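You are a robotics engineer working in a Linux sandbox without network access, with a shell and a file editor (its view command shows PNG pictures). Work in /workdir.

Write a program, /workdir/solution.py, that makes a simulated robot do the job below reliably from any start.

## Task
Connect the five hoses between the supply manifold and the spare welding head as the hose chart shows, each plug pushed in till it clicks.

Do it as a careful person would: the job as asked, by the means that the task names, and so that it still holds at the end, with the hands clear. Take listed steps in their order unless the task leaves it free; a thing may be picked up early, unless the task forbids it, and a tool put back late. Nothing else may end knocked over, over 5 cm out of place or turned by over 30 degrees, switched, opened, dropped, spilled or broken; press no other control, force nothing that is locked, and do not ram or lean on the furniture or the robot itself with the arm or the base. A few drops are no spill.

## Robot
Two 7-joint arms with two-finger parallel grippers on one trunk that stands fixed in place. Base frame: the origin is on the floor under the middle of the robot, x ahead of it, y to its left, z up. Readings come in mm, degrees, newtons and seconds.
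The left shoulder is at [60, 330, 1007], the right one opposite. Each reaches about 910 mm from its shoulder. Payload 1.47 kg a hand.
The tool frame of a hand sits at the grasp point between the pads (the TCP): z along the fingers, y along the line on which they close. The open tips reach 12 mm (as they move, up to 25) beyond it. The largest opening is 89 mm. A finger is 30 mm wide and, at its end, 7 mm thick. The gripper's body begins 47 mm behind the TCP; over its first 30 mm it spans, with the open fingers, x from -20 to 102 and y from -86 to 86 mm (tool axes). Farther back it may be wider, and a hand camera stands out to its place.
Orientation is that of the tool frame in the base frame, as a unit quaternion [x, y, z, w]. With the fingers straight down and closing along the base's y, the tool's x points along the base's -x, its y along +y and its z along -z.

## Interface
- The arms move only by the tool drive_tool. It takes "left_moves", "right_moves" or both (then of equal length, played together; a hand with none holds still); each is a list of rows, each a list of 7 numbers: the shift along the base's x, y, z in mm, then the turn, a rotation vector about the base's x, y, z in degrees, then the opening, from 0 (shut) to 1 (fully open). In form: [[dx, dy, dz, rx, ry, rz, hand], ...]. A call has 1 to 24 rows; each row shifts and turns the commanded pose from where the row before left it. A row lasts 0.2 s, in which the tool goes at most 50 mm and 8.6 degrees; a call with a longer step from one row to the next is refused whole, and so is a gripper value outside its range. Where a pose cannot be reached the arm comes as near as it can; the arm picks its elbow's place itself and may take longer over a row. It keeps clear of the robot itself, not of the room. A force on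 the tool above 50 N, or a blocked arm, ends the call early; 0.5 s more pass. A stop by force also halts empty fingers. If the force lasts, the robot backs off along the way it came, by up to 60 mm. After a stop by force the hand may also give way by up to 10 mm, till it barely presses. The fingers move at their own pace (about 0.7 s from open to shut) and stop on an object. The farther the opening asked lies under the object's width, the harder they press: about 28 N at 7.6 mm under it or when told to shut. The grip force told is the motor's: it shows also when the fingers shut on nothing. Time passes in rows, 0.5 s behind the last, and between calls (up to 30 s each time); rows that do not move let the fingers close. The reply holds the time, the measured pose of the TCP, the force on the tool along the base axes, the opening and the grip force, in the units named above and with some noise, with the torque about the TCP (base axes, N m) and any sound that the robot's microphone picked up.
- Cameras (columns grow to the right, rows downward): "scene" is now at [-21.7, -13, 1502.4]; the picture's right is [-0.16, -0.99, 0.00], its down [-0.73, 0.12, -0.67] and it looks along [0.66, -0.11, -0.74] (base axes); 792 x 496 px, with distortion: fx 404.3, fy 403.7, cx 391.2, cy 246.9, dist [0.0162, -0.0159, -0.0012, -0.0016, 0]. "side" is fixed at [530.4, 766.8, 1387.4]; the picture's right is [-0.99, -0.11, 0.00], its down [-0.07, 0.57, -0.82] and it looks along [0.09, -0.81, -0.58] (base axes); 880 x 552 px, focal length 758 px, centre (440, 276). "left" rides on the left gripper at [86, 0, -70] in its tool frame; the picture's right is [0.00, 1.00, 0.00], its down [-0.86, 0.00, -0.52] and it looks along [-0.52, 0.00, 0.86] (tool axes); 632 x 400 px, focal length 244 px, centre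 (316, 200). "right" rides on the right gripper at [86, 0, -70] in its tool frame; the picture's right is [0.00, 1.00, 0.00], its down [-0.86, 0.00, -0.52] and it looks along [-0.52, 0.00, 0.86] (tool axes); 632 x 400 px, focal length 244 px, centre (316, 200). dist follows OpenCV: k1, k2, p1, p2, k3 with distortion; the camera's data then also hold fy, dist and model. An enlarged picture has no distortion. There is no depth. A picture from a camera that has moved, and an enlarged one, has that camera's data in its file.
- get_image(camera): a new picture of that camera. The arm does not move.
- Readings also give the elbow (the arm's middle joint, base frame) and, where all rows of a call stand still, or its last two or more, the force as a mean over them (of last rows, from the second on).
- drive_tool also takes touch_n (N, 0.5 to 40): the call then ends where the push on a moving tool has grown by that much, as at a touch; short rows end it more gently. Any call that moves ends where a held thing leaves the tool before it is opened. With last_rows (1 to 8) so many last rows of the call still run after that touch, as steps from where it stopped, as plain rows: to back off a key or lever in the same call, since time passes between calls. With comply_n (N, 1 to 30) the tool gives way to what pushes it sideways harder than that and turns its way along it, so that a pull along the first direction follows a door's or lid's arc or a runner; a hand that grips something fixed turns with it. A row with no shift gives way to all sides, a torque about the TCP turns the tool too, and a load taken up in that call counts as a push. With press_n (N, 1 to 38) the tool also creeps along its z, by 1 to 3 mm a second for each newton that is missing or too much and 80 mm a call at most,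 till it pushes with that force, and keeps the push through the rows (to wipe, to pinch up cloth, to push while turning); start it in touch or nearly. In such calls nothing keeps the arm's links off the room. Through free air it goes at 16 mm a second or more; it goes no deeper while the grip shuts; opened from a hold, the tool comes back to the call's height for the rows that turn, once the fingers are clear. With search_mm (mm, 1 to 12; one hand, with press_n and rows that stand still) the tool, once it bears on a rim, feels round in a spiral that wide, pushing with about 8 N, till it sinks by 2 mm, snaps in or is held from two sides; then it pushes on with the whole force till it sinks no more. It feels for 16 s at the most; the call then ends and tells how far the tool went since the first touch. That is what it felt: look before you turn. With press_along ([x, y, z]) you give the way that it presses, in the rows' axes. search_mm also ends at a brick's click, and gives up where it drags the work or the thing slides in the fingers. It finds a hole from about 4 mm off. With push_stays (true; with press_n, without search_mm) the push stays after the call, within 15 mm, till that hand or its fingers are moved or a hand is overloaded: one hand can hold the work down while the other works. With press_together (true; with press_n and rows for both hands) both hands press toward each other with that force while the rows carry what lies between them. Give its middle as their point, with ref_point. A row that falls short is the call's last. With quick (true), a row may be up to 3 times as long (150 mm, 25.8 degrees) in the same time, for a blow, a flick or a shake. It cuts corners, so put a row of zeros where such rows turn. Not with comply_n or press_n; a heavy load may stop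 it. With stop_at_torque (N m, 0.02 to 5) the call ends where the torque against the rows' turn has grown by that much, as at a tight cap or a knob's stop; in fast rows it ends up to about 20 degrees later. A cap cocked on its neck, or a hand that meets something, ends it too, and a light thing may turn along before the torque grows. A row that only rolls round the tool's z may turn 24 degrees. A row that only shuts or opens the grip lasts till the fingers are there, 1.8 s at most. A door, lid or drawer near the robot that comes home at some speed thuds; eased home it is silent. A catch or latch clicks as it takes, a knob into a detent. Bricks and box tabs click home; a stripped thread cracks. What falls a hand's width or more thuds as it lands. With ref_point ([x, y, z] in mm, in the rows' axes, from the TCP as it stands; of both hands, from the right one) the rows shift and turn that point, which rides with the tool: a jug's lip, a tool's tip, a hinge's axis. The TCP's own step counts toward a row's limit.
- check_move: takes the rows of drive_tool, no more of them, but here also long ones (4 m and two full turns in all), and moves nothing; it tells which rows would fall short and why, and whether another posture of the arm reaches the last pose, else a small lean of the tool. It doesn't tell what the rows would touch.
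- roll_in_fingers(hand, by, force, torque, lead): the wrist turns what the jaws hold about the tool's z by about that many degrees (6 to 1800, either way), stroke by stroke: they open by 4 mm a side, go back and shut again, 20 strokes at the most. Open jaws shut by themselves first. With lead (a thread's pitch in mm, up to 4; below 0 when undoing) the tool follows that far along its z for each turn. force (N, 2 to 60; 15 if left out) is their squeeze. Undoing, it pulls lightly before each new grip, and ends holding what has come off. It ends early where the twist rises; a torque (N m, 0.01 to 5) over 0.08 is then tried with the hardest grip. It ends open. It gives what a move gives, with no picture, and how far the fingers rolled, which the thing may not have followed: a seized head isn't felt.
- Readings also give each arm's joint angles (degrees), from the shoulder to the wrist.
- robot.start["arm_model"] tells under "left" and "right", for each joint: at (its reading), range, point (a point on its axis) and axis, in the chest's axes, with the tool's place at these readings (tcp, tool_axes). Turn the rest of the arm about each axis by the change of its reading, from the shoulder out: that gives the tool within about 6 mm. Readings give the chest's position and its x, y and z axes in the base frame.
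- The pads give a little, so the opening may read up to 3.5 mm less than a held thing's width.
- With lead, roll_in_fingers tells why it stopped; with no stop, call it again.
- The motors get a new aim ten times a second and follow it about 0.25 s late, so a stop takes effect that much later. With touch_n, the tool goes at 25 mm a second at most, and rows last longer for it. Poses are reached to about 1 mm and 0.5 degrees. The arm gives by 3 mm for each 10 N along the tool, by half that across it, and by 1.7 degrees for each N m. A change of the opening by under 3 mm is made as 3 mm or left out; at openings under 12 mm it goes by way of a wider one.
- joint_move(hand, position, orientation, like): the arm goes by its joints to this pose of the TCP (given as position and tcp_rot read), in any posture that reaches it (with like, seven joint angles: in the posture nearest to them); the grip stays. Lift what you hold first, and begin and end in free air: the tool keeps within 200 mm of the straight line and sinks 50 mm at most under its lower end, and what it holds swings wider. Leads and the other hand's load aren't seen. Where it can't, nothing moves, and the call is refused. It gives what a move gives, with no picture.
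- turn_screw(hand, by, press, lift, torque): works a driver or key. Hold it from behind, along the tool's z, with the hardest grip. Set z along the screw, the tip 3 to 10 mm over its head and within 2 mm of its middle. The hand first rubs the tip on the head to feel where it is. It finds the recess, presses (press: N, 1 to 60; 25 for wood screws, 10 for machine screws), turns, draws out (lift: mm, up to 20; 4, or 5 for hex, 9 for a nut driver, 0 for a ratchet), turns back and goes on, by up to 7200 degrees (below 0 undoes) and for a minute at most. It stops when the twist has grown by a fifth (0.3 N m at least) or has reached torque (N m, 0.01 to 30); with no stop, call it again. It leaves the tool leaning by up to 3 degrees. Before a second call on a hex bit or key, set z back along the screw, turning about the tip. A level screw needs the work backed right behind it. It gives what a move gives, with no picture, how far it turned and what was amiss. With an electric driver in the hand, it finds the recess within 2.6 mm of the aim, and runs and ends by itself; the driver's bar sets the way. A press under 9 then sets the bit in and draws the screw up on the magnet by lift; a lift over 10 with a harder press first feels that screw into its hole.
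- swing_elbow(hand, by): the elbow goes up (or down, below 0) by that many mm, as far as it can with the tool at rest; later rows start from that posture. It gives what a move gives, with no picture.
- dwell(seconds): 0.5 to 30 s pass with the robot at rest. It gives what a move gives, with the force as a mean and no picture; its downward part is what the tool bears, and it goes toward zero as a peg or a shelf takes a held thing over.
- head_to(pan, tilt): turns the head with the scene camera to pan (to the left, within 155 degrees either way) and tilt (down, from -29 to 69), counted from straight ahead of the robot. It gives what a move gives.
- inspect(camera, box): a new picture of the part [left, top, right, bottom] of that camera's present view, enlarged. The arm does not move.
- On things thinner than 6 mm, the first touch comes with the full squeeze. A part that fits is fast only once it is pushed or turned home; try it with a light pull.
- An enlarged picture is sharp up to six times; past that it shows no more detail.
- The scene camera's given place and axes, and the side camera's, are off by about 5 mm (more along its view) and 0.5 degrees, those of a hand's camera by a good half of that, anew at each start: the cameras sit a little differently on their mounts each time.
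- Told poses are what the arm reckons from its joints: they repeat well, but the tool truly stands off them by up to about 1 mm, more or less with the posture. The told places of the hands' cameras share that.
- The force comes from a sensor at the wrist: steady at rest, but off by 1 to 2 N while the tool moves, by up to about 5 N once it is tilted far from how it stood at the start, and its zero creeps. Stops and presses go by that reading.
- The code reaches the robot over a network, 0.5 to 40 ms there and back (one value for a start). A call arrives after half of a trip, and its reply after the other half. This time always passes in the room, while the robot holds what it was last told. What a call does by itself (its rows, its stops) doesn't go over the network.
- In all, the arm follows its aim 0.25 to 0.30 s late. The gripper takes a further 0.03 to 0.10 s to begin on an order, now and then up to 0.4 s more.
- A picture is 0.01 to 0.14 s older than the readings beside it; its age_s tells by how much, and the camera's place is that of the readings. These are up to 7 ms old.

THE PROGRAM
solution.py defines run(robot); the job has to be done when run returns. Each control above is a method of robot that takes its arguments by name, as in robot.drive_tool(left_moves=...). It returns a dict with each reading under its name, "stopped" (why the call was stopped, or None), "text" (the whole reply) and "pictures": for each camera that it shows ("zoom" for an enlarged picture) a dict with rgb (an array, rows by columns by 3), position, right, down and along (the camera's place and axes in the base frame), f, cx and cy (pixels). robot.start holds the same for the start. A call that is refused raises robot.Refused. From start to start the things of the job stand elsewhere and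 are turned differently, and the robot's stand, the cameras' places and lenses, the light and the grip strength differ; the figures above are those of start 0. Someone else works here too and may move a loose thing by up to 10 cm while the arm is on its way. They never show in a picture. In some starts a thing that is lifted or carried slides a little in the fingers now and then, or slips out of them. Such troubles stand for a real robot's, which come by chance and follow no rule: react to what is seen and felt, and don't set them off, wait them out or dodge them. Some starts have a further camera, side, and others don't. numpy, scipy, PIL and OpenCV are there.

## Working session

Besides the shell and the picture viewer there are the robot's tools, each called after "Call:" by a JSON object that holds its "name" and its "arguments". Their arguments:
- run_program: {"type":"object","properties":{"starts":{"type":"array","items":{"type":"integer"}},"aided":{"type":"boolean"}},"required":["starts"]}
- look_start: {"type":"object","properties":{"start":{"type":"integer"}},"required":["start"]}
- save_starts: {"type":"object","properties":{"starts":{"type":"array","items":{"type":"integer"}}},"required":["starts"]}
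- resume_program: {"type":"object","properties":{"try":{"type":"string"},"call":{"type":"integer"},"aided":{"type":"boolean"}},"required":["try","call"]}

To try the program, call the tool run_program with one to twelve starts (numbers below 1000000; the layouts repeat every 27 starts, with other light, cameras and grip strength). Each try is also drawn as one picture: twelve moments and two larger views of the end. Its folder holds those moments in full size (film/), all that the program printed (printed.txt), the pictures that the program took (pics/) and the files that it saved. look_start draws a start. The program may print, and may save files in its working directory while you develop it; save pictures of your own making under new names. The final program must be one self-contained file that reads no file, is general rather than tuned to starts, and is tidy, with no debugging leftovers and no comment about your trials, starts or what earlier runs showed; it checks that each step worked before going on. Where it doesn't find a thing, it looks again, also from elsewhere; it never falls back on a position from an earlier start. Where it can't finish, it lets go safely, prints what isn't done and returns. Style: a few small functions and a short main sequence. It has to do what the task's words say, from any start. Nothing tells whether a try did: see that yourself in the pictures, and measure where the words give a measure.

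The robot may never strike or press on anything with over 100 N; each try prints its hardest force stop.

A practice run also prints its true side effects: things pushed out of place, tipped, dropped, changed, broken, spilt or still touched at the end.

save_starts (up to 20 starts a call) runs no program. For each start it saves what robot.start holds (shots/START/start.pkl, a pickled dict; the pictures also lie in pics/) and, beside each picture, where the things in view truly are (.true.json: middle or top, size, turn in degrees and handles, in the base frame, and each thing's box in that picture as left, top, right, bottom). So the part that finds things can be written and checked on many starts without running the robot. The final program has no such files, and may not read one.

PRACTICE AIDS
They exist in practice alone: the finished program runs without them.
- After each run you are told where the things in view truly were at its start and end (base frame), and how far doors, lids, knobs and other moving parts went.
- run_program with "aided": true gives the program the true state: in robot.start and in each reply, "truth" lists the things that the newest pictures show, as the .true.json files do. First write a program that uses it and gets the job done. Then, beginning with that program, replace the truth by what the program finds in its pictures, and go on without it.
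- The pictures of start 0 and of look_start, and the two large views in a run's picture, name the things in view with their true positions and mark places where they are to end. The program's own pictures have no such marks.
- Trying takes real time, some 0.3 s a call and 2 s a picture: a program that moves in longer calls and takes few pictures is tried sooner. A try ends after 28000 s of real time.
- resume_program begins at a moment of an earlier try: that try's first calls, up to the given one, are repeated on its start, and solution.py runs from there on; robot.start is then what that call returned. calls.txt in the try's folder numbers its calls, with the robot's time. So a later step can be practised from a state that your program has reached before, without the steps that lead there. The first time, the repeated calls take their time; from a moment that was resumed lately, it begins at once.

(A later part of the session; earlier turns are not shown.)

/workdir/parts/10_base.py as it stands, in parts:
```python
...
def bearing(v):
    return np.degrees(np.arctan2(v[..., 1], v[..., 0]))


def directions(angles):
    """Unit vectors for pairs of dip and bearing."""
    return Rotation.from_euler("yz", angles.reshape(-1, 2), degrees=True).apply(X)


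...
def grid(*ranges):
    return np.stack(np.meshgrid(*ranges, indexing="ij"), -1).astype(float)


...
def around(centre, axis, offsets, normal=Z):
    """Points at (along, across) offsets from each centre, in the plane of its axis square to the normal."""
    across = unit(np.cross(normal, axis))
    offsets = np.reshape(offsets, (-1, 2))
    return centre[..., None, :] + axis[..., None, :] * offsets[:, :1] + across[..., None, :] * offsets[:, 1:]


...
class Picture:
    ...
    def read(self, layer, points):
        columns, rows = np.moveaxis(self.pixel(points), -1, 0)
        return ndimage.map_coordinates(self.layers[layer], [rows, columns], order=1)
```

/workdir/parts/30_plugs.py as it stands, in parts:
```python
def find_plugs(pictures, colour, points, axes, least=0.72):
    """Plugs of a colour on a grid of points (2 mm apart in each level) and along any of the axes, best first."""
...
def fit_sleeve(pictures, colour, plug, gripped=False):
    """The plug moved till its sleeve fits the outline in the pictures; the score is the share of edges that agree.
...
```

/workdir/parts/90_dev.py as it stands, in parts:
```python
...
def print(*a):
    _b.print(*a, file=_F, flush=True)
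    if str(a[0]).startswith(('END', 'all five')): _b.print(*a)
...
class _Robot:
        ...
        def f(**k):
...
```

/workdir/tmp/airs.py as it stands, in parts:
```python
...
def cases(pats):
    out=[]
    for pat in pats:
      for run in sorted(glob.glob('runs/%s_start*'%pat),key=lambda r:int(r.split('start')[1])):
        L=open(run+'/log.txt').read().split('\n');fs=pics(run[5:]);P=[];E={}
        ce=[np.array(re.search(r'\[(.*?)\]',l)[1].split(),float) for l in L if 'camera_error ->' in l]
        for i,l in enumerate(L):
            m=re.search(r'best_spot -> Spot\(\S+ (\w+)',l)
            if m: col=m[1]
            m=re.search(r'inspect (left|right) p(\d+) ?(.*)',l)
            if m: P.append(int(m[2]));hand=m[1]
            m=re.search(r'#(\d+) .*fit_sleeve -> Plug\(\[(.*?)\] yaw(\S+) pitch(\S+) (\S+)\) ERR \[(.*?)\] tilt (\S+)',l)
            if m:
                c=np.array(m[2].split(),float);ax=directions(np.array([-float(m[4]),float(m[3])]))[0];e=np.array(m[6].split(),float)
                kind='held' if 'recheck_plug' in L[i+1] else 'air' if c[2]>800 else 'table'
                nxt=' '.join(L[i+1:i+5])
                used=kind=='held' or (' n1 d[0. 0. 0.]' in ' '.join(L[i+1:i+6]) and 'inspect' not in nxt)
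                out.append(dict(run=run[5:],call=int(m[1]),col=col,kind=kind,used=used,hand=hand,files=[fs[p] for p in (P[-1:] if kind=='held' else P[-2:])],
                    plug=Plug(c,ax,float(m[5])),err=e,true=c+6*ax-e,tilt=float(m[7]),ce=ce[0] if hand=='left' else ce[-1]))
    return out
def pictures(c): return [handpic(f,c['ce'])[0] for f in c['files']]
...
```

```bash
cd /workdir && cat parts/60_steps.py; cat parts/90_dev.py; cat build.sh; cat tmp/ed.py
```

```text
# ---------------------------------------------------------------- steps

class Head:
    """The head camera's enlarged views of the two halves of the table."""

    def __init__(self, robot):
        self.robot = robot
        robot.head_to(pan=0, tilt=50)
        view = Picture(robot.get_image(camera="scene")["pictures"]["scene"])
        self.boxes = {hand: view.box(level_patch(np.array([660, 260 * side, TABLE_Z]), 220, 320, 20))
                      for hand, side in SIDE.items()}
        self.errors = dict.fromkeys(SIDE, 0)

    def look(self):
        return [Picture(self.robot.inspect(camera="scene", box=self.boxes[hand])["pictures"]["zoom"], self.errors[hand])
                for hand in SIDE]


def look_down(arm, camera, points=None):
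    """Put the hand camera at a place, looking straight down past the open fingers, and take a picture."""
    rotation, arm.opening = tool(0, 30), FULL_OPEN
    arm.move(camera - rotation.apply(CAMERA_MOUNT), rotation, slack=np.inf)
    return arm.look(points)


def measure_block(arm, scene):
    """Calibrate the hand camera on the fingers and find the ports on this hand's side."""
    rough = find_row(scene, arm.side)
    for x, y in ((600, 200), (640, 280), (560, 120)):
        picture = look_down(arm, np.array([x, y * arm.side, PORT_Z + 230]))
        arm.camera_error = camera_error(picture, arm.position, arm.rotation, arm.gap)
        rough = find_row([picture], arm.side) if rough is None else rough
        if rough is None:
            continue
        pictures = [look_down(arm, rough + [-105, aside, 175], level_patch(rough, 40, 125, 5)) for aside in (-50, 50)]
        block, rough = fit_ports(pictures, rough), None
        if block is not None:
            return block
    raise Setback(f"the ports on the {arm.name} are not seen")


def survey(arms, head):
    """Find both blocks, and correct the head camera by them."""
    scene, blocks = head.look(), {}
    for hand, arm in arms.items():
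        blocks[hand] = measure_block(arm, scene)
        arm.park()
    for hand, block in blocks.items():
        seen = fit_ports(scene, block.mouths[2])
        head.errors[hand] = 0 if seen is None else block.mouths[2] - seen.mouths[2]
    return Bench(blocks)


def choose_spot(bench, arms, head):
    """The next place to grip, as the head sees it or else as the hands do; None if there is none."""
    spot = bench.best_spot(head.look())
    if spot is None and any(map(bench.open_sides, CHART)):
        pictures = []
        for arm in arms.values():
            pictures += [look_down(arm, np.array([600, y * arm.side, TABLE_Z + 300])) for y in (400, 100)]
            arm.park()
        spot = bench.best_spot(pictures)
    return spot


def confirm_spot(bench, arm, spot):
    """Look at a spot from straight above; returns the best grip that this hand has near it."""
    centre = np.r_[spot.tips[:2], TABLE_Z]
    picture = look_down(arm, centre + 250 * Z)
    near = [seen for seen in bench.spots([picture], spot.colour, level_patch(centre, 150, 200))
            if seen.hand == spot.hand and seen.cost < spot.cost + 6]
    if not near:
        raise Setback(f"no place to grip the {spot.colour} hose where it was seen")
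    return min(near, key=lambda seen: seen.cost + np.linalg.norm(seen.tips - spot.tips) / 50)


def measure_plug(arm, colour, poses, space, axes):
    """The plug in a grid of space and along one of the axes, from two poses of the hand."""
    arm.opening, pictures = FULL_OPEN, []
    low, high = space.min((0, 1, 2)), space.max((0, 1, 2))
    for pose in poses:
        arm.move(*pose, slack=np.inf)
        pictures.append(arm.look(grid(*zip(low - [20, 20, 0], high + [20, 20, 0]))))
    plugs = find_plugs(pictures, colour, space, axes, least=0.55)
    plugs.sort(key=lambda plug: np.linalg.norm(plug.centre - (low + high) / 2) / (high - low)[0] - 2 * plug.score)
    for plug in plugs[:2]:
        plug = fit_sleeve(pictures, colour, plug)
        if plug.score >= 0.55:
            return plug
    raise Setback(f"the {arm.name} hand does not see the {colour} plug")


def lower_fingers(arm, tips, rotation):
    """Bring the half open fingers down to a place, or onto the table if they meet it there."""
    position = tcp(tips, rotation)
    arm.opening = GRIP_OPEN
    arm.move(np.r_[position[:2], TABLE_Z + 130], rotation)
    arm.move(position + 45 * Z, rotation, step=20, touch_n=7)
    way = position + 4 * Z - arm.position
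    arm.shift(np.r_[np.tile(way / 12, (12, 1)), np.tile(-0.7 * Z, (12, 1))], touch_n=4)
    if arm.position[2] > position[2] + 4.5:
        raise Setback(f"something lies under the {arm.name} hand")


def take_lying_plug(arm, spot):
    rough = spot.plug
    across = np.cross(Z, rough.axis)
    across *= np.sign(across @ (SHOULDER[arm.name] - rough.centre))
    poses = [(tcp(spot.tips, spot.rotation) + 115 * Z - 30 * rough.axis + aside * across, spot.rotation) for aside in (100, 0)]
    space = rough.centre + grid(np.arange(-30, 31, 2), np.arange(-30, 31, 2), np.arange(-3, 37, 3))
    axes = directions(grid(np.arange(-15, 46, 15), bearing(rough.axis) + np.arange(-15, 16, 7.5)))
    plug = measure_plug(arm, spot.colour, poses, space, axes)
    lying = plug._replace(centre=np.r_[plug.centre[:2], max(plug.centre[2] - 3, TABLE_Z + SLEEVE_WIDTH / 2)])
    lower_fingers(arm, *sleeve_grip(lying, np.degrees(np.arcsin(spot.rotation.apply(X)[2]))))
    arm.hold(plug, spot.colour)


def take_lying_hose(arm, spot):
    lower_fingers(arm, spot.tips, spot.rotation)
    arm.move(arm.position - 9 * abs(spot.rotation.apply(Y)[2]) * Z)  # the lower finger of a leaning hand rises as it shuts
    arm.grip(0)
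    if not 3.5 < arm.gap < 8:
        raise Setback(f"the fingers closed to {arm.gap} mm instead of on the {spot.colour} hose")


def reach_port(arm, tips, rotation):
    """Put the half open fingers round a plug that sticks in its port."""
    arm.opening = GRIP_OPEN
    arm.move(tcp(tips, rotation) + 70 * Z, rotation, step=25)
    arm.move(tcp(tips, rotation), step=8, touch_n=7)


def unplug(arm, spot):
    reach_port(arm, spot.tips, spot.rotation)
    arm.hold(spot.plug, spot.colour)
    arm.move(arm.position - 35 * spot.plug.axis, step=3)


def lift(arm):
    """Raise what the hand holds clear of the blocks and the other hoses."""
    x, y, z = arm.position
    arm.carry(np.array([min(x, 680), y, z + 25]))
    arm.carry(np.array([np.clip(x, 580, HOIST_X), y, 870]))


def peel(arm):
    """Rise over the bend of the hose, so that it comes off the table without sliding."""
    y = arm.position[1] - (200 * arm.rotation.apply(X)[1] if arm.plug else 0)
    arm.carry(np.array([HOIST_X, arm.side * np.clip(arm.side * y, -180, 400), 1100]), tool(-45 * arm.side, 40))


def hoist(arm, hang, azimuth):
    """Hold the hose up so that its far end hangs free; where that is caught, work it loose from either side."""
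    pose = np.array([HOIST_X, 40 * arm.side, HANGING_Z + hang]), tool(azimuth * arm.side, 75)
    for aside in (-150, 200):
        with suppress(Setback):
            return arm.carry(*pose)
        arm.carry(arm.position + [-50, aside * arm.side, -80])
    arm.carry(*pose)


def find_hanging_plug(arm, colour, centre):
    """Look down on the plug that hangs near a place: widely, then closely till it stays where it was seen."""
    axes = directions(grid(np.arange(-18, 91, 18), np.arange(0, 360, 30)))
    views = [([-146, 175 * arm.side, 253], tool(100 * arm.side, -11)), ([0, 235 * arm.side, 120], tool(100 * arm.side, -55))]
    for reach, step, away in [(124, 4, 1.35)] + 3 * [(24, 2, 1)]:
        poses = [(centre + np.multiply(offset, away) - view.apply(CAMERA_MOUNT), view) for offset, view in views]
        space = centre + grid(*[np.arange(-reach, reach + 1, 2)] * 2, np.arange(-reach, reach + 1, step))
        plug = measure_plug(arm, colour, poses, space, axes)
        if away == 1 and distance(plug.centre, centre) < 6:
            return plug
        centre = plug.centre
    raise Setback(f"the {colour} plug does not hang still")


def grip_from_side(arm, plug, colour):
    tips, rotation = hanging_grip(plug, heading(-80 * arm.side))
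    position, fingers = tcp(tips, rotation), rotation.apply(Z)
    if fingers[2] > 0.4:
        raise Setback(f"the {colour} plug points away from the {arm.name} hand")
    arm.opening = 45
    arm.move(position - 80 * fingers, rotation)
    arm.move(position, rotation, step=10, touch_n=7)
    arm.hold(plug, colour)


def take_hanging_plug(holder, taker, colour, hang):
    """Hoist the hose and grip its far plug with the other hand; failing that, hold it otherwise and look again."""
    for higher, azimuth in ((0, -45), (0, -45), (-130, -20), (130, -45), (0, -10), (-130, -45), (0, -70)):
        hoist(holder, min(hang + higher, FULL_HANG), azimuth)
        holder.robot.dwell(seconds=4)
        below = holder.position + (0 if holder.plug else 85) * holder.rotation.apply(Z)
        with suppress(Setback):
            plug = find_hanging_plug(taker, colour, np.r_[below[:2], HANGING_Z + 20])
            return grip_from_side(taker, plug, colour)
        taker.retire()
    raise Setback(f"the hanging {colour} plug cannot be taken")


def take_both_plugs(holder, taker, spot):
    """Get a plug into each hand; a hand that has only the hose lets it down and takes the plug in its turn."""
    take_hanging_plug(holder, taker, spot.colour, spot.hang)
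    if holder.plug is None:
        carry({arm: (np.array([HOIST_X, 100 * arm.side, 880]), tool(70 * arm.side)) for arm in (holder, taker)})
        holder.retire()
        take_hanging_plug(taker, holder, spot.colour, FULL_HANG)


def carry_to_ports(bench, arms, colour):
    """Lower the hose over the others, with the plugs ending just before their ports."""
    for back, rise in ((100, 170), (25, 40), (20, 0)):
        ports = {arm: bench.port(colour, arm.name) for arm in arms}
        carry({arm: port_pose(mouth - back * axis + rise * Z, axis, arm.plug) for arm, (mouth, axis) in ports.items()})


def recheck_plug(arm, colour):
    """Where the plug sits in the fingers now, in the tool's axes. One view tells little of its distance."""
    if arm.gap < 11:
        raise Setback(f"the {colour} plug slipped from the {arm.name} hand")
    was = to_base(arm.plug, arm.position, arm.rotation)
    picture = arm.look(level_patch(was.centre, 32, 32))
    seen = fit_sleeve([picture], colour, was, gripped=True)
    sight = unit(seen.centre - picture.origin)
    deeper = (seen.centre - was.centre) @ sight
    seen = seen._replace(centre=seen.centre + (np.clip(deeper, -2.5, 2.5) - deeper) * sight)
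    return to_tool(seen, arm.position, arm.rotation) if seen.score >= 0.4 else arm.plug


def enter_port(arm, colour, mouth, axis):
    """Feel the tip of the held plug into its port."""
    for _ in range(3):
        arm.plug = recheck_plug(arm, colour)
        position, rotation = port_pose(mouth, axis, arm.plug)
        arm.move(position - 6 * axis, rotation, step=5)
        arm.move(position - 2 * axis, rotation, step=2)
        arm.shift(np.tile(axis, (14, 1)), touch_n=9)
        if (arm.position - position) @ axis < 3.5:
            arm.shift(np.zeros((2, 3)), press_n=12, search_mm=5, press_along=axis.tolist())
        offset = arm.position - position
        if offset @ axis > 3.5 and np.linalg.norm(np.cross(offset, axis)) < 7:
            return
        arm.move(arm.position - 20 * axis, step=5)
    raise Setback(f"the {colour} plug does not find its port")


def push_home(arm, mouth, axis):
    """Push the plug on, rocking it about its tip if it sticks, and tell whether it clicked."""
    way = unit(axis + 0.3 * Z).tolist()  # a little upwards, since the wrist bends down under the push

    def press(rock, force):
        rows = np.outer([1, 1, 1, 1, 0, 0, 0, 0], np.r_[0, 0, 0, np.cross(Z, axis) * rock / 4])
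        reply = drive({arm: rows}, press_n=force, press_along=way, ref_point=(mouth + 6 * axis - arm.position).tolist())
        return "snap" in reply["text"]

    for rock in (0, 4, -8, 12, -16, 8):
        clicked = press(rock, 29)
        if clicked:
            press(-rock / 2, 25)
            break
    return press(0, 1) or clicked


def seat_plugs(bench, arm, colours):
    """Look at these ports from above, note which are filled, and push in the plugs that stand out."""
    block = bench.blocks[arm.name]
    for last_look in (False, False, True):
        picture = look_down(arm, block.mouths[2] - 30 * block.axis + 200 * Z, level_patch(block.mouths[2] - 20 * X, 35, 115, 5))
        gaps = {(colour, arm.name): seat_gap(picture, colour, *bench.port(colour, arm.name)) for colour in colours}
        for end, gap in gaps.items():
            clicked = bench.plugged.pop(end, False)
            if gap is not None:
                bench.plugged[end] = gap < (LOOSE_GAP if clicked else SEATED_GAP)
        loose = [end for end in gaps if not bench.plugged.get(end, True)]
        if last_look or not loose:
            break
        for end in loose:
            mouth, axis = bench.port(*end)
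            reach_port(arm, mouth - (gaps[end] + SLEEVE_LENGTH + 17) * axis - 9 * Z, tool(bearing(axis), TILTS[0]))
            arm.grip(0)
            bench.plugged[end] = arm.gap > 3 and push_home(arm, mouth, axis)
            arm.withdraw()
    arm.park()


def lay_down(arms):
    """Lower what these hands hold onto the table, drawing it out lengthwise so that it cannot spring off."""
    for arm in arms:
        if arm.position[0] > 640:
            arm.carry(np.r_[640, arm.position[1:]])
    if len(arms) == 1 and arms[0].position[2] > 1150:
        arm = arms[0]
        arm.carry(np.array([620, -100 * arm.side, min(arm.position[2], 1380)]))
        arm.carry(np.array([620, 170 * arm.side, 1130]), tool(20 * arm.side, 30))
    for height in (880, TABLE_Z + 45):
        carry({arm: (np.array([640, 380 / len(arms) * arm.side, height]), tool(80 * arm.side)) for arm in arms})


def let_go(arms):
    """Take the empty hands away, then lay down what the others hold."""
    laden = [arm for arm in arms if arm.opening == 0 and arm.gap > 3 and arm.position[2] > TABLE_Z + 45]
    for arm in arms:
        if arm not in laden:
            arm.retire()
    if laden:
        with suppress(Setback):
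            lay_down(laden)
    for arm in laden:
        arm.retire()


def connect_hose(bench, arms, spot):
    """Take a hose up at a spot and put its loose plugs into their ports."""
    holder, colour = arms[spot.hand], spot.colour
    bench.tried.append(spot)
    if (colour, spot.hand) in bench.plugged:
        unplug(holder, spot)
        del bench.plugged[colour, spot.hand]
    else:
        spot = bench.tried[-1] = confirm_spot(bench, holder, spot)
        (take_lying_plug if spot.plug else take_lying_hose)(holder, spot)
    lift(holder)
    working = [arms[side] for side in bench.open_sides(colour)]
    for taker in set(working) - {holder}:
        peel(holder)
        take_both_plugs(holder, taker, spot)
    carry_to_ports(bench, working, colour)
    for arm in working:
        mouth, axis = bench.port(colour, arm.name)
        enter_port(arm, colour, mouth, axis)
        bench.plugged[colour, arm.name] = push_home(arm, mouth, axis)
        arm.retire()
    bench.tried = [earlier for earlier in bench.tried if earlier.colour != colour]
    for arm in working:
        if not bench.plugged[colour, arm.name]:
            seat_plugs(bench, arm, [colour])


def unfinished(bench):
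    """The hose ends that are not known to be home in their ports."""
    return [end for end in product(CHART, SIDE) if not (bench and bench.plugged.get(end))]


def run(robot):
    arms, head, bench = {hand: Arm(robot, hand) for hand in SIDE}, Head(robot), None
    let_go(arms.values())
    final_checks = 0
    for _ in range(MAX_TRIES):
        try:
            bench = bench or survey(arms, head)
            spot = choose_spot(bench, arms, head)
            if spot is not None:
                connect_hose(bench, arms, spot)
                continue
            for arm in arms.values():
                seat_plugs(bench, arm, CHART)
            final_checks += 1
            if not unfinished(bench) or final_checks == 3:
                break
        except (Setback, robot.Refused) as setback:
            print("setback:", setback)
            let_go(arms.values())
    for colour, side in unfinished(bench):
        print(f"not done: {colour} hose to {CHART[colour][side]}")
    if not unfinished(bench):
        print("all five hoses are connected")


# ======== dev logging ========
import time as _time, builtins as _b
np.set_printoptions(precision=2, suppress=True, linewidth=200)
_LIMIT = 1600
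_T0 = _time.time(); _N = [0]; _CLK = [0]; _P = [0]; _F = open('log.txt', 'w'); _TR = [[]]
def print(*a):
    _b.print(*a, file=_F, flush=True)
    if str(a[0]).startswith(('END', 'all five')): _b.print(*a)
def _fmt(v):
    if isinstance(v, Plug): return 'Plug(%s yaw%.1f pitch%.1f %.2f)' % (v.centre.round(1), bearing(v.axis), np.degrees(np.arcsin(v.axis[2])), v.score)
    if isinstance(v, Spot): return 'Spot(%.1f %s %s->%s %s az%.0f tilt%.0f %s) hang%.0f' % (v.cost, v.colour, v.hand, 'plug' if v.plug else 'HOSE', v.tips[:2].round(), bearing(v.rotation.apply(X)), np.degrees(np.arccos(min(1, -v.rotation.apply(Z)[2]))), _fmt(v.plug), v.hang)
    if isinstance(v, Block): return 'Block(%s yaw %.2f)' % (v.mouths[2], bearing(v.axis))
    if isinstance(v, Rotation): return 'az%.0f' % bearing(v.apply(X))
    if isinstance(v, (list, tuple)): return '[' + ', '.join(map(_fmt, v)) + ']'
    return str(v)
def _log(*a): print('  #%d t%.0f' % (_N[0], _CLK[0]), *a)
def _wrap(owner, name):
    f = getattr(owner, name) if owner else globals()[name]
    def g(*a, **k):
        r = f(*a, **k); extra = ''
        if name == 'fit_sleeve' and _TR[0]:
            t = min(_TR[0], key=lambda t: np.linalg.norm(np.array(t['centre']) - r.centre))
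            extra = 'ERR %s tilt %s' % ((r.centre + 6 * r.axis - t['centre']).round(1), t.get('tilt'))
        if name == 'best_spot': extra = 'covered %s' % list(a[0].covered)
        _log(name, '->', _fmt(r), extra); return r
    setattr(owner, name, g) if owner else globals().__setitem__(name, g)
for _n in 'camera_error fit_ports confirm_spot fit_sleeve recheck_plug push_home seat_gap'.split(): _wrap(None, _n)
_wrap(Bench, 'best_spot')
_init = Setback.__init__
Setback.__init__ = lambda s, m: (_log('RAISE', m[:70]), _init(s, m))[1]
class _Robot:
    def __init__(s, r): s.r = r; s.start = r.start
    def __getattr__(s, n):
        if n == 'Refused': return s.r.Refused
        def f(**k):
            try: r = getattr(s.r, n)(**k)
            except s.r.Refused as e:
                _log('REFUSED', n, e); raise
            if _CLK[0] > _LIMIT: raise TimeoutError
            _N[0] += 1; _CLK[0] = r.get('clock', _CLK[0])
            extra = [l[:110].replace('the force on the tool changed by as much as was asked','TOUCH') for l in r['text'].split('\n') if l and not l.startswith(('left_', 'right_', 'chest', 'head pan', 'clock', 'left joints', 'right joints'))]
            if any('heard' in e and 'snap' not in e for e in extra): _log('SOUND', extra)
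            if n == 'drive_tool':
              for h in [h for h in SIDE if h + '_moves' in k]:
                rows = np.array(k[h + '_moves'])
                print('      .%d t%.0f %s n%d d%s %s-> %s F%s gap%.1f q%s %s' % (_N[0], _CLK[0], h[0], len(rows), rows[:, :3].sum(0).round(1), 'T%s ' % k['touch_n'] if 'touch_n' in k else 'P%s ' % k['press_n'] if 'press_n' in k else '',
                      r[h + '_position'], r[h + '_contact_force'], r[h + '_finger_gap'], np.round(r[h + '_joint angles']).astype(int).tolist(), extra or ''))
            elif n == 'joint_move':
                print('      .%d t%.0f joint_move %s q%s %s' % (_N[0], _CLK[0], k['hand'], np.round(r[k['hand'] + '_joint angles']).astype(int).tolist(), extra or ''))
            else:
                _TR[0] = [t for t in r.get('truth', []) if t['name'].endswith('plug')]
                T = [(t['name'][0], t['centre'], t.get('tilt')) for t in _TR[0] if abs(t['centre'][2] - 747) > 3 and not (t['centre'][0] == 718 and t['centre'][2] == 798)]
                print('      .%d %s %s' % (_N[0], n, k.get('camera')), 'p%d' % _P[0] if n in ('inspect', 'get_image') else '', T or '')
                _P[0] += n in ('inspect', 'get_image')
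            return r
        return f
_run = run
def run(robot):
    with suppress(TimeoutError): _run(_Robot(robot))
    print('END calls', _N[0], 'clock', _CLK[0], 'real', round(_time.time() - _T0))
#!/bin/bash
cd /workdir
if [ "$1" = final ]; then cat parts/[0-8]*.py > solution.py; else cat parts/[0-9]*.py > solution.py; fi
python3 -m py_compile solution.py && wc -l solution.py
def sub(f,a,b):
    s=open(f).read(); assert a in s,(f,a); open(f,'w').write(s.replace(a,b))
B='parts/10_base.py';P='parts/20_ports.py';G='parts/30_plugs.py';A='parts/40_arm.py';C='parts/50_cell.py';S='parts/60_steps.py';D='parts/90_dev.py'
```

```bash
cd /workdir && cp -r parts old/parts_v6 && cat tmp/t9.py && ls; ls tries 2>/dev/null | tail -3; cat tmp/sh.sh; cat tmp/ov2.py
```

```text
from airs import *
from multiprocessing import Pool
import pickle,time
C=[c for c in cases(['031','032']) if c['kind']=='air' and c['used']]
axes = directions(grid(np.arange(-18, 91, 18), np.arange(0, 360, 30)))
def fill(P,col,centres,axis,along,across):
    return np.mean([p.read(col,around(centres,axis,grid(along,across),p.origin-centres)).mean(-1) for p in P],0)
def slide(P,col,pl):
    centres = pl.centre + np.arange(-14, 14.1, 0.5)[:, None] * pl.axis
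    return pl._replace(centre=centres[fill(P,col,centres,pl.axis,np.arange(-18,19),[-5.6,5.6]).argmax()])
def region(P,col,pl):
    return fill(P,col,pl.centre,pl.axis,np.arange(-14,15,2),[-5.8,5.8])-0.5*fill(P,col,pl.centre,pl.axis,[-23,-20,20,23],[-5.8,5.8])-0.5*fill(P,col,pl.centre,pl.axis,np.arange(-16,17,4),[-8.5,8.5])
def one(c):
    P=pictures(c);rng=np.random.default_rng(c['call']);col=c['col']
    centre=c['plug'].centre+rng.uniform(-3,3,3)
    space = centre + grid(*[np.arange(-24, 25, 2)] * 3)
    pl=find_plugs(P,col,space,axes,least=0.55)
    if not pl: return None
    pl=pl[0];o={}
    o['single']=fit_sleeve(P,col,pl)
    o['slide,fit']=fit_sleeve(P,col,slide(P,col,pl))
    o['fit,slide,fit']=fit_sleeve(P,col,slide(P,col,o['single']))
    z=pl._replace(axis=-Z)
    o['Z slide,fit']=fit_sleeve(P,col,slide(P,col,z))
    o['best sf']=max([o['slide,fit'],o['Z slide,fit']],key=lambda f:region(P,col,f))
    six=[fit_sleeve(P,col,pl._replace(centre=pl.centre+s*ax,axis=ax)) for ax in (pl.axis,-Z) for s in (0,-7,7)]
    o['3 region']=max(six[:3],key=lambda f:region(P,col,f))
    o['6 region']=max(six,key=lambda f:region(P,col,f))
    return o,region(P,col,o['6 region'])
R=Pool(2).map(one,C)
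def err(c,f): return np.linalg.norm(f.centre+6*f.axis-c['true']), abs(np.degrees(np.arccos(-f.axis[2]))-c['tilt']), abs((f.centre+6*f.axis-c['true'])@f.axis)
for name in R[0][0]:
    e=np.array([err(c,r[0][name]) for c,r in zip(C,R) if r])
    print(name.ljust(14),np.sort(e[:,0])[::-1][:8].round(1),np.sort(e[:,1])[::-1][:5].round(0),np.sort(e[:,2])[::-1][:10].round(1))
for c,r in zip(C,R):
    if r:
        f=r[0]['6 region']
        if err(c,f)[0]>4.5 or err(c,f)[1]>8 or r[1]<0.7: print(c['run'],c['call'],c['col'],(f.centre+6*f.axis-c['true']).round(1),round(err(c,f)[1]),round(f.score,2),round(r[1],2))
__pycache__
build.sh
exp.py
explib.py
geo.py
old
parts
pics
runs
shots
solution.py
start0
tmp
tools_m.py
#!/bin/bash
# tmp/sh.sh RUN from to : calls of a log, short
awk -v a=$2 -v b=$3 '{ if (match($0,/^ +[.#][0-9]+/)) { n=substr($0,RSTART,RLENGTH); gsub(/[ .#]/,"",n); n+=0 } if (n>=a && n<=b) print }' runs/$1/log.txt | sed -e 's/^ *//; s/the commanded pose.*//; s/stopped in row/st/; s/\.0\b//g; s/, /,/g; s/  */ /g' | if [ -z "$4" ]; then sed -e 's/ q\[[^]]*\]//'; else cat; fi | cut -c1-${W:-190}
import sys,re,glob
for run in sorted(glob.glob('runs/%s_start*'%sys.argv[1]),key=lambda r:int(r.split('start')[1])):
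    if len(sys.argv)>2 and run.split('start')[1] not in sys.argv[2:]: continue
    o=run.split('_')[1]+':'
    for l in open(run+'/log.txt'):
        m=re.search(r'#(\d+) t(\d+) best_spot -> Spot\((\S+) (\w+) (\w)\w+->(\w+)',l)
        if m: o+='\n  #%s t%s %s %s %s'%(m[1],m[2],m[4],m[5],m[6] if m[6]!='plug' else '')+(' REDO' if m[3]=='12.0' else '')
        elif 'confirm_spot' in l: o+=' >'+('H' if 'HOSE' in l else 'P')
        elif 'best_spot -> None' in l: o+='\n  check'
        elif 'push_home' in l: o+=' +' if 'True' in l else ' -'
        elif 'seat_gap' in l:
            v=l.split()[-1]
            if v=='None' or float(v)>1.2: o+=' g'+v[:3]
        elif l.startswith('setback'): o+=' !!'
        elif 'RAISE' in l: o+=' !'+l.split()[0]+re.sub(r'the |hand |\(stopped in row.*|instead.*|fingers | plug','',l.split('RAISE')[1].strip())[:34]
        elif 'SOUND' in l: o+=' ['+re.sub(r'.*heard','',l.strip())[:14]+']'
        elif 'REFUSED' in l: o+=' REFUSED'
        elif ' P12 ' in l: o+=' S'
        elif l.startswith(('not done','all five')): o+=' '+l.strip()
    print(o if len(sys.argv)>2 else o.replace('\n  ',' | '))
```

```bash
cd /workdir && cat runs/03[12]_start*/log.txt | grep RAISE | sed -E 's/.*RAISE //; s/(blue|red|green|yellow|white)/C/; s/(left|right)/H/; s/[0-9.]+/N/g' | sort | uniq -c | sort -rn; python3 tmp/ov2.py 032
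```

```text
     42 the H hand does not see the C plug
     30 no place to grip the C hose where it was seen
     15 the H hand did not arrive (stopped in row N (left hand): the force 
     13 something lies under the H hand
      4 the C plug does not hang still
      3 the H hand did not arrive (stopped in row N (right hand): the held
      2 the fingers closed to N mm instead of on the C plug
      2 the fingers closed to N mm instead of on the C hose
      1 the hose slipped from the H hand
      1 the hanging C plug cannot be taken
      1 the H hand did not arrive (stopped in row N (right hand): the hel
      1 the H hand did not arrive (stopped in row N (right hand): the for
      1 the H hand did not arrive (stopped in row N (left hand): the held t
      1 the H hand did not arrive (stopped in row N (left hand): the force
      1 the H hand did not arrive (out of reach)
start29: | #26 t36 red r  >P + + | #81 t191 blue l HOSE >H !#113closed to 0.0 mm  + S + | #181 t462 green l HOSE >H !#219left does not see green + + | #261 t700 white r HOSE >H !#316left did not arrive  !! | #329 t922 yellow r HOSE >H !#370right does not see yellow S + + | #412 t1159 white l HOSE !#414no place to grip white hose where  !! | #419 t1170 white l HOSE !#421no place to grip white hose where  !! | #426 t1180 white l HOSE !#428no place to grip white hose where  !! | #433 t1190 white l HOSE !#435no place to grip white hose where  !! | #440 t1200 white l HOSE >H !#445something lies under left hand !! | #453 t1227 white l HOSE !#455no place to grip white hose where  !! | #460 t1236 white l HOSE >P !#472left did not arrive  !! !#474left did not arrive  !#476left did not arrive  | #482 t1279 white l  >P !#491something lies under left hand !! | #497 t1300 white l HOSE !#499no place to grip white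 hose where  !! | #504 t1310 white l HOSE >H !#509something lies under left hand !! | #517 t1337 white l HOSE >H !#527left did not arrive  !! !#529left did not arrive  | #535 t1376 white l HOSE !#537no place to grip white hose where  !! | #542 t1384 white l HOSE !#544no place to grip white hose where  !! | #549 t1392 white l HOSE !#551no place to grip white hose where  !! | #556 t1401 white l HOSE >H !#563closed to 0.0 mm  !! | #571 t1430 white l HOSE >H !#576something lies under left hand !! | #584 t1456 white l HOSE >P !#590left does not see white !! | #595 t1470 white l HOSE !#597no place to grip white hose where  !! | #602 t1479 white l HOSE >H !#607something lies under left hand !! | #615 t1504 white l HOSE !#617no place to grip white hose where  !! | #622 t1512 white l HOSE !#624no place to grip white hose where  !! | #629 t1521 white l  >P !#635left does not see white !! | #640 t1537 white l HOSE >H !#651left did not arrive  !! !#653left did not arrive  !#655left did not arrive  | #661 t1590 white l HOSE >H !#666something lies under left hand !!
start30: | #26 t32 red r  >P [: thud', 'stop] !#39right did not arrive  !! | #45 t71 blue l HOSE >H !#74blue does not hang still S + S + | #149 t362 red r HOSE >H + S + | #223 t594 yellow r HOSE >H + S - gNon | #302 t831 yellow l  REDO [: pop']] S + + | #351 t989 green l HOSE >H + S + | #427 t1221 white r  >P S + S + | check all five hoses are connected
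start33: | #26 t32 blue l HOSE >H !#56hose slipped from left hand !! [: thud, thud']] | #68 t158 blue r HOSE >H !#93right did not arrive  !! | #106 t274 red r HOSE >H + + | #182 t499 yellow r  >P S + S - gNon | #248 t677 yellow l  REDO [: pop']] + + | #301 t825 blue l HOSE >H !#322right does not see blue !#333right does not see blue + + | #397 t1096 white r  >P S + + | check | check gNon gNon | check | check gNon gNon | check | check gNon gNon not done: green hose to NOZZLE not done: green hose to ARGON
start34: | #26 t34 red l  >P + + | #82 t189 yellow r HOSE >H S + S + | #159 t414 green l  >P + + | #215 t572 blue l HOSE >H + S + | #290 t798 white r  >P + + | check all five hoses are connected
start36: | #26 t32 blue l  >P S S + S + | #90 t215 yellow r  >P + + | #145 t370 red r HOSE >H [: thud']] S + S + | #229 t611 green l HOSE >H S + + | #305 t840 white r  >P - S - gNon g2.4 + | #394 t1057 white r  REDO [: pop']] S + S + | check all five hoses are connected
start37: | #26 t32 blue l  >P S + + | #83 t199 red r HOSE >H [: thud']] + + | #154 t416 yellow l  >P S + S + | #213 t584 green l HOSE >H S + + | #286 t803 white r  >P S + S - g2.8 + | check all five hoses are connected
start38: | #26 t33 red r  >P + + | #82 t185 yellow r HOSE >H !#98left does not see yellow !#105left does not see yellow S - + gNon | #180 t462 yellow r  REDO [: pop']] + + | #228 t605 blue l HOSE >H + S + | #309 t832 green l HOSE >H !#327right does not see green + S + | #391 t1075 white r  >P S + + | check all five hoses are connected
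start39: | #26 t32 blue l  >P [: thud', 'stop] !#56left did not arrive  !! | #68 t166 yellow r  >P + + | #123 t322 blue l  >P + + | #179 t478 red r HOSE >H + + | #251 t698 green l  >P + + | #307 t854 white r  >P !#319right did not arrive  !! | #328 t895 white r  >P - + g3.2 + | check all five hoses are connected
start41: | #26 t32 red r HOSE >H S + S + | #112 t289 yellow r HOSE >H + + | #184 t504 blue l HOSE >H + + | #259 t730 green l HOSE >H S + + | #336 t958 white r  >P S + + | check all five hoses are connected
start45: | #26 t32 blue l  >P + + | #83 t189 red r HOSE >H + + | #155 t409 yellow r  >P S + + | #211 t564 green l  >P + + | #269 t727 white r  >P S + + | check all five hoses are connected
start50: | #26 t34 red r  >P + + | #81 t190 yellow r  >P + + | #137 t346 blue l HOSE >H + + | #213 t566 green l HOSE >H + - [: thud']] gNon | #302 t817 green l  REDO [: pop']] !#320right does not see green + + | #362 t990 white r  >P + + | check all five hoses are connected
start53: | #26 t33 yellow l  >P S + + | #83 t190 red r HOSE >H S + S + | #160 t443 blue l HOSE >H + S + | #241 t679 green l  >P + + | #297 t839 white r  >P S !#345left did not arrive (out of reach) !! | #359 t1019 white l HOSE >H !#369left did not arrive  !! !#371left did not arrive  | #377 t1064 white l HOSE !#379no place to grip white hose where  !! | #384 t1075 white l HOSE !#386no place to grip white hose where  !! | #391 t1083 white l HOSE >H !#396something lies under left hand !! | #404 t1116 white l HOSE >H !#409something lies under left hand !! | #416 t1139 white l HOSE >H !#445white does not hang still S + S + | check all five hoses are connected
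```

```bash
cd /workdir && python3 tmp/push2.py 031,032 | tail -30; for a in "30 284 298" "33 228 244"; do set -- $a; echo == $1; tmp/sh.sh 032_start$1 $2 $3; done
```

```text
16 #364  p73 wr NO  E -1.3,-1.1,-3.2 t 93 H -1.2,-0.1,22. p 13.9 0.79 T9(3,-1,0) P1(10,-1,2) P2(14,-2,3) P2(15,-1,4) P2(12,-2,1) P2(16,-1,4) P2(11,-1,-1) P2(14,-1,2)
22 #164  p37 yl NO  E 3.6,0.5,-2.9 t 121 H 6.8,-0.2,19.2 p 29.7 0.62 T9(5,-1,-0) P2(10,-1,-6) P2(13,-1,-6) P2(18,-2,-7) P2(21,-2,-2) P2(18,-3,-9) P2(20,-3,-6)
22 #395  p82 wr NO  E 7.8,-0.2,-11. t 88 H 8.6,-0.2,29.8 p 8.9 0.79 T9(11,-0,-1) P2(13,-0,-1) P2(15,0,0) P2(14,-0,-4) P2(18,-0,1) P2(18,-0,-9) P2(21,-1,-6)
30 #293  p62 yr NO  E -1.,0.4,-3.2 t 93 H 7.1,0.2,20.8 p 11.9 1.00 T9(-1,0,0) P1(7,-0,6) P2(8,0,6) P2(9,0,8) P2(7,0,4) P2(10,0,11) P2(7,0,2) P2(9,0,6)
33 #240  p50 yr NO  E -0.3,-0.7,-4.6 t 104 H 5.9,0.1,24.7 p 25.2 0.58 T9(1,-1,-0) P1(9,-3,4) P2(15,-2,-0) P2(19,-2,-1) P2(19,-2,-4) P2(23,-1,0) P2(19,-2,-6) P2(21,-2,-3)
36 #358  p75 wl NO  E 7.5,-0.2,-7.7 t 91 H 7.2,-0.1,24.1 p 11.8 0.75 T9(8,-0,-1) P2(9,-0,-0) P2(10,-0,2) P2(9,-1,-4) P2(12,-0,2) P2(10,-0,-8) P2(12,-0,-4)
36 #373  p76 wr NO  E -1.7,0.2,-3.4 t 91 H -0.,0.3,20.4 p 11.1 0.92 T9(2,0,2) P1(10,0,3) P2(13,1,3) P2(15,0,4) P2(12,0,2) P2(16,0,5) P2(10,0,0) P2(13,0,3)
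37 #342  p67 wr NO  E -0.2,-0.4,-1.7 t 90 H 6.5,-0.2,23.5 p 11.6 1.00 T9(2,0,0) P1(10,0,2) P2(16,0,4) P2(20,0,5) P2(20,-0,3) P2(23,0,6) P2(18,0,2) P2(21,0,5)
38 #162  p37 yl NO  E -0.5,-0.2,1. t 82 H 8.6,-0.5,24. p 11.7 1.00 T9(1,-1,-0) P1(12,2,-4) P2(23,-1,2) P2(24,-1,4) P2(21,-1,1) P2(26,-1,4) P2(20,-1,-1) P2(23,-2,2)
39 #374  p78 wl NO  E 1.,1.9,-0.7 t 93 H 1.3,-1.6,18. p 12.1 0.83 T9(9,1,0) P2(13,1,1) P2(15,1,2) P2(12,1,-0) P2(16,1,3) P2(11,1,-2) P2(14,1,1)
50 #294  p62 gr NO  E 7.8,-0.8,-10.3 t 100 H 8.2,0.9,22.5 p 11.9 0.67 T9(12,-0,-0) P2(20,0,-0) P2(20,1,1) P2(20,2,-2) P2(22,2,2) P2(19,2,-4) P2(21,2,-2)
== 30
.284 t790 r n2 d[3.8 0.2 0.1] -> [685,-205.4,820] F[-0.5,0.4,0.1] gap13.7 
.285 t791 r n14 d[14. 0.1 0. ] T9 -> [686,-205.4,820] F[-1,0.3,0.1] gap13.7 ['st 5 (right hand): TOUCH; 
.286 t799 r n2 d[0. 0. 0.] P12 -> [693.9,-205.5,826] F[-1.2,0.5,0.2] gap13.7 ['the right tool went since the first touch: [8.2,-0.3,6.2]','st 2 (right hand): it sank and bears again,or is he
.287 t801 r n8 d[0. 0. 0.] P29 -> [695.1,-205.3,826.3] F[-31.8,-0.2,2.8] gap13.7 
.288 t803 r n8 d[0. 0. 0.] P29 -> [696.2,-205.1,828.4] F[-32.5,-0.5,3] gap13.7 
.289 t806 r n8 d[0. 0. 0.] P29 -> [693.9,-205.3,824.2] F[-29.8,-0.2,3.6] gap13.7 
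.290 t808 r n8 d[0. 0. 0.] P29 -> [697.5,-204.9,830.6] F[-32.6,-1,4.1] gap13.7 
.291 t810 r n8 d[0. 0. 0.] P29 -> [693.9,-205,821.8] F[-29.9,0.3,4.6] gap13.7 
.292 t812 r n8 d[0. 0. 0.] P29 -> [696.1,-205.1,826.1] F[-32.6,-0.3,4.2] gap13.7 
.293 t814 r n8 d[0. 0. 0.] P1 -> [695.1,-205.3,825.3] F[-0.4,0,0.2] gap13.7 
#293 t814 push_home -> False 
.294 t815 r n1 d[0. 0. 0.] -> [695.1,-205.4,825.3] F[-0.6,0,0.3] gap24.5 
.295 t819 r n10 d[-17.6 0.4 88.3] T7 -> [676.5,-206.4,913.6] F[-0.7,0.3,0.1] gap24.5 
.296 t822 r n12 d[-336.5 -273.6 86.4] -> [340.5,-479.9,1000.2] F[-0.4,-0.3,0.3] gap88.7 
.297 t825 joint_move right 
.298 t828 r n12 d[ 316.4 321.5 -102.6] -> [657.6,-157.9,898.3] F[0.1,0.4,0.2] gap88.7 
== 33
.228 t636 l n13 d[-349.3 357. 93.5] -> [340.2,479.6,1000] F[0.4,0,-0.1] gap88.7 
.229 inspect right p50 [('g',[291,313,7],90),('g',[374,421,7],90),('y',[683,-208,802],104)]
#229 t636 fit_sleeve -> Plug([ 676.7 -208.7 797.4] yaw-0.5 pitch0.1 0.58) ERR [-0.3 -0.7 -4.6] tilt 104
#229 t636 recheck_plug -> Plug([ 5.9 0.1 24.7] yaw-0 pitch25.2 0.58) 
.230 t637 r n3 d[13.5 0.9 0.8] -> [674.1,-207.1,818] F[0.3,0.6,-1.8] gap13.9 
.231 t638 r n3 d[ 4.2 -0.5 -0. ] -> [678.9,-207,818.3] F[0.4,0.3,-1.7] gap13.9 
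.232 t640 r n14 d[14. -0.1 0. ] T9 -> [681.7,-208.2,818.1] F[-0.5,0.1,-1.5] gap13.9 ['st 8 (right hand): TOUCH; 
.233 t646 r n2 d[0. 0. 0.] P12 -> [690.1,-209.6,822] F[-0.8,0.1,-1] gap13.9 ['the right tool went since the first touch: [8.5,-1.6,4]','st 2 (right hand): it sank and bears again,or is held 
.234 t648 r n8 d[0. 0. 0.] P29 -> [696.1,-209.2,817.9] F[-25.9,-1.1,-3] gap13.6 
.235 t650 r n8 d[0. 0. 0.] P29 -> [699.9,-208.9,817.4] F[-26.2,-1.2,-6.6] gap13.9 
.236 t652 r n8 d[0. 0. 0.] P29 -> [700.3,-208.7,813.9] F[-28.1,-0.9,-7.1] gap13.9 
.237 t654 r n8 d[0. 0. 0.] P29 -> [704.3,-208.2,818.4] F[-25.9,-0.5,-9.2] gap13.9 
.238 t656 r n8 d[0. 0. 0.] P29 -> [699.7,-208.8,812.1] F[-27.9,-0.8,-6.8] gap13.9 
.239 t658 r n8 d[0. 0. 0.] P29 -> [702,-208.8,815.7] F[-28.7,-0.7,-7.2] gap13.6 
.240 t660 r n8 d[0. 0. 0.] P1 -> [701.8,-209.3,815.1] F[5.3,1,-21.6] gap13.9 
#240 t660 push_home -> False 
.241 t663 r n1 d[0. 0. 0.] -> [701.2,-209.3,814.3] F[0.1,-0.3,-1.2] gap25.2 
.242 t668 r n9 d[-36.9 0.5 82.1] T7 -> [664.2,-208.8,906.5] F[0.3,-0.3,-1.7] gap24.8 
.243 t671 r n11 d[-324.2 -271.2 93.5] -> [339.4,-480.1,999.8] F[0.1,0,-0.3] gap88.7 
.244 t674 r n12 d[ 315.6 320.3 -105.2] -> [654.7,-159.5,894.1] F[0.5,-0.3,-1.5] gap88.7 
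```

```bash
cd /workdir && cat > tmp/srch.py <<'E'
import re,glob,sys
import numpy as np
out=[]
for r in sys.argv[1].split(','):
  for run in sorted(glob.glob('runs/%s_start*'%r)):
    L=open(run+'/log.txt').read().split('\n')
    for i,l in enumerate(L):
        m=re.search(r'since the first touch: \[([^\]]*)\]',l)
        if m and 'P12' in l:
            v=np.array(eval(m[1]))
            res=next((x for x in L[i+1:i+14] if 'push_home' in x or 'recheck' in x or 'RAISE' in x),'?')
            e=next((x for x in L[i::-1] if 'ERR' in x),'')
            out.append((np.hypot(*v[1:]),run[5:],l.split()[0],v,res.split()[2]+' '+res.split()[-1],e.split('ERR')[1]))
out.sort(key=lambda o:-o[0])
print(len(out))
for o in out[:22]: print('%.1f'%o[0],*o[1:])
print([ (round(o[0],1),o[1],o[2],o[3]) for o in out[22:] if 'True' not in o[4]])
E
python3 tmp/srch.py 031,032
```

```text
103
11.4 032_start36 .64 [  3.  -11.2  -2.2] recheck_plug 1.00)  [0.  0.5 0.3] tilt 91
8.1 031_start22 .435 [ 8.3 -3.4 -7.4] recheck_plug 0.92)  [-0.   0.1 -0.7] tilt 89
6.7 031_start16 .302 [ 8.9 -1.3  6.6] push_home True  [-1.4 -0.6 -1.8] tilt 85
6.2 031_start4 .154 [ 4.5 -0.4  6.2] push_home True  [-0.8 -1.5  0.5] tilt 82
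6.2 032_start30 .286 [ 8.2 -0.3  6.2] push_home False  [-1.   0.4 -3.2] tilt 93
5.9 031_start4 .360 [ 8.7 -1.   5.8] push_home True  [-4.6  0.9 -2.9] tilt 91
5.8 032_start36 .429 [4.7 0.1 5.8] push_home True  [-2.7 -0.9 -2.9] tilt 81
5.5 031_start22 .441 [ 9.  -2.1  5.1] push_home True  [-1.2  0.2 -0.8] tilt 88
5.3 031_start22 .204 [ 8.9 -1.6  5.1] push_home True  [ 0.3 -0.   0.4] tilt 92
5.0 031_start5 .276 [ 5.2 -0.1 -5. ] push_home True  [-2.4  0.1 -7. ] tilt 102
5.0 032_start38 .155 [10.2  2.8 -4.1] push_home False  [-0.5 -0.2  1. ] tilt 82
4.8 032_start30 .137 [ 4.5 -0.7  4.7] push_home True  [0.9 1.2 2.6] tilt 78
4.7 032_start36 .82 [ 7.7 -1.7  4.4] push_home True  [-1.4 -0.4 -2.2] tilt 88
4.5 031_start13 .334 [ 8.1 -2.5  3.7] push_home True  [-2.5  0.5  0.8] tilt 88
4.4 031_start5 .333 [ 5.7 -0.9 -4.3] push_home True  [-1.1 -1.1 -3.8] tilt 96
4.4 032_start30 .465 [ 8.4 -1.8  4. ] push_home True  [-2.1 -1.5  3.6] tilt 89
4.3 032_start36 .70 [9.6 0.6 4.3] push_home True  [-0.1 -0.2  1. ] tilt 91
4.3 032_start33 .233 [ 8.5 -1.6  4. ] push_home False  [-0.3 -0.7 -4.6] tilt 104
3.9 032_start37 .64 [ 9.3  2.3 -3.2] push_home True  [-0.8  0.2 -2.1] tilt 91
3.8 032_start34 .150 [9.4 1.8 3.4] push_home True  [ 0.3  0.6 -0.2] tilt 58
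3.8 032_start53 .138 [ 4.   0.  -3.8] push_home True  [ 1.2 -0.5 -2.3] tilt 102
3.8 032_start53 .233 [ 7.8 -1.2 -3.6] push_home True  [-0.5 -1.4 -4.6] tilt 96
[(np.float64(2.8), '032_start53', '.344', array([ 1. , -2.6, -1. ])), (np.float64(2.0), '032_start37', '.335', array([ 6. , -0.2,  2. ])), (np.float64(1.5), '032_start36', '.366', array([ 5.8, -0.4,  1.4])), (np.float64(0.9), '031_start16', '.357', array([ 5. , -0.5,  0.8]))]
```

```bash
cd /workdir && cat tmp/airs.py; grep -n "np.arange(-18, 91" parts/*.py
```

```text
# all close-look fits with truth: list of (run, colour, pic indexes, fit, err, truth)
import sys,re,ast;sys.path.insert(0,'/workdir/tmp')
from off import *
def cases(pats):
    out=[]
    for pat in pats:
      for run in sorted(glob.glob('runs/%s_start*'%pat),key=lambda r:int(r.split('start')[1])):
        L=open(run+'/log.txt').read().split('\n');fs=pics(run[5:]);P=[];E={}
        ce=[np.array(re.search(r'\[(.*?)\]',l)[1].split(),float) for l in L if 'camera_error ->' in l]
        for i,l in enumerate(L):
            m=re.search(r'best_spot -> Spot\(\S+ (\w+)',l)
            if m: col=m[1]
            m=re.search(r'inspect (left|right) p(\d+) ?(.*)',l)
            if m: P.append(int(m[2]));hand=m[1]
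            m=re.search(r'#(\d+) .*fit_sleeve -> Plug\(\[(.*?)\] yaw(\S+) pitch(\S+) (\S+)\) ERR \[(.*?)\] tilt (\S+)',l)
            if m:
                c=np.array(m[2].split(),float);ax=directions(np.array([-float(m[4]),float(m[3])]))[0];e=np.array(m[6].split(),float)
                kind='held' if 'recheck_plug' in L[i+1] else 'air' if c[2]>800 else 'table'
                nxt=' '.join(L[i+1:i+5])
                used=kind=='held' or (' n1 d[0. 0. 0.]' in ' '.join(L[i+1:i+6]) and 'inspect' not in nxt)
                out.append(dict(run=run[5:],call=int(m[1]),col=col,kind=kind,used=used,hand=hand,files=[fs[p] for p in (P[-1:] if kind=='held' else P[-2:])],
                    plug=Plug(c,ax,float(m[5])),err=e,true=c+6*ax-e,tilt=float(m[7]),ce=ce[0] if hand=='left' else ce[-1]))
    return out
def pictures(c): return [handpic(f,c['ce'])[0] for f in c['files']]
def crop(p,centre,plugs,half=45,size=300,layer=None):
    q=p.pixel(centre);r=half*p.f/np.linalg.norm(centre-p.origin);k=size/2/r
    M=np.array([[k,0,size/2-k*q[0]],[0,k,size/2-k*q[1]]])
    src=np.ascontiguousarray(np.asarray(p.rgb)[...,::-1]) if layer is None else np.repeat((p.layers[layer]*255).astype(np.uint8)[...,None],3,2)
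    im=cv2.warpAffine(src,M,(size,size),flags=cv2.INTER_LINEAR)
    for pl,col in plugs:
        Q=p.pixel(around(pl.centre,pl.axis,[(14,7),(-14,7),(-14,-7),(14,-7),(14,7),(14,0),(28,0)],p.origin-pl.centre))@M[:,:2].T+M[:,2]
        cv2.polylines(im,[(Q*16).astype(np.int32)],False,col,1,cv2.LINE_AA,4)
    return im
if __name__=='__main__':
    C=cases(['031','032'])
    A=[c for c in C if c['kind']=='air' and c['used']]
    for col in CHART:
        e=np.array([np.linalg.norm(c['err']) for c in A if c['col']==col]);print(col,len(e),np.sort(e)[::-1][:10].round(1))
    bad=[c for c in A if np.linalg.norm(c['err'])>4.5]
    ims=[]
    for c in bad[:9]:
        print(c['run'],c['call'],c['col'],c['err'],c['plug'].score)
        for p in pictures(c): ims.append(crop(p,c['true'],[(c['plug'],(255,0,255))]))
    montage(ims,'tmp/a.png',6)
parts/60_steps.py:166:    axes = directions(grid(np.arange(-18, 91, 18), np.arange(0, 360, 30)))
```

```bash
cd /workdir && cat > tmp/t10.py <<'E'
from airs import *
from multiprocessing import Pool
C=[c for c in cases(['031','032']) if c['kind']=='table']
def fill(P,col,centres,axis,along,across):
    return np.mean([p.read(col,around(centres,axis,grid(along,across),p.origin-centres)).mean(-1) for p in P],0)
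def slide(P,col,pl):
    centres = pl.centre + np.arange(-14, 14.1, 0.5)[:, None] * pl.axis
    return pl._replace(centre=centres[fill(P,col,centres,pl.axis,np.arange(-18,19),[-5.6,5.6]).argmax()])
def one(c):
    P=pictures(c);rng=np.random.default_rng(c['call']);col=c['col']
    centre=c['plug'].centre+rng.uniform(-3,3,3);centre[2]=747
    space = centre + grid(np.arange(-30, 31, 2), np.arange(-30, 31, 2), np.arange(-3, 37, 3))
    axes = directions(grid(np.arange(-15, 46, 15), bearing(c['plug'].axis) + rng.uniform(-4,4)+np.arange(-15, 16, 7.5)))
    pl=find_plugs(P,col,space,axes,least=0.55)
    if not pl: return None
    pl=min(pl,key=lambda p:np.linalg.norm(p.centre-centre)/60-2*p.score);o={}
    o['single']=fit_sleeve(P,col,pl)
    o['slide,fit']=fit_sleeve(P,col,slide(P,col,pl))
    return o
R=Pool(2).map(one,C)
def err(c,f): return np.linalg.norm(f.centre+6*f.axis-c['true']), abs(np.degrees(np.arccos(-f.axis[2]))-c['tilt']), abs((f.centre+6*f.axis-c['true'])@f.axis), f.score
print(len(C))
for name in R[0]:
    e=np.array([err(c,r[name]) for c,r in zip(C,R) if r])
    print(name.ljust(14),np.sort(e[:,0])[::-1][:8].round(1),np.sort(e[:,1])[::-1][:5].round(0),np.sort(e[:,2])[::-1][:10].round(1),np.sort(e[:,3])[:6].round(2))
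E
cd tmp && cd .. && time python3 tmp/t10.py
```

```text
69
single         [402.6   5.7   5.5   5.5   5.2   4.9   4.8   4.1] [56. 12.  7.  3.  2.] [102.    5.1   4.6   3.8   3.    2.9   2.7   2.7   2.3   2.3] [0.6  0.67 0.67 0.67 0.67 0.67]
slide,fit      [403.7   7.1   5.7   5.5   4.8   4.3   4.1   4. ] [37.  8.  3.  2.  2.] [198.7   6.9   4.2   3.1   3.    2.7   2.3   2.3   2.2   2. ] [0.56 0.65 0.67 0.67 0.71 0.71]
real	0m7.205s
user	0m11.707s
sys	0m0.830s
```

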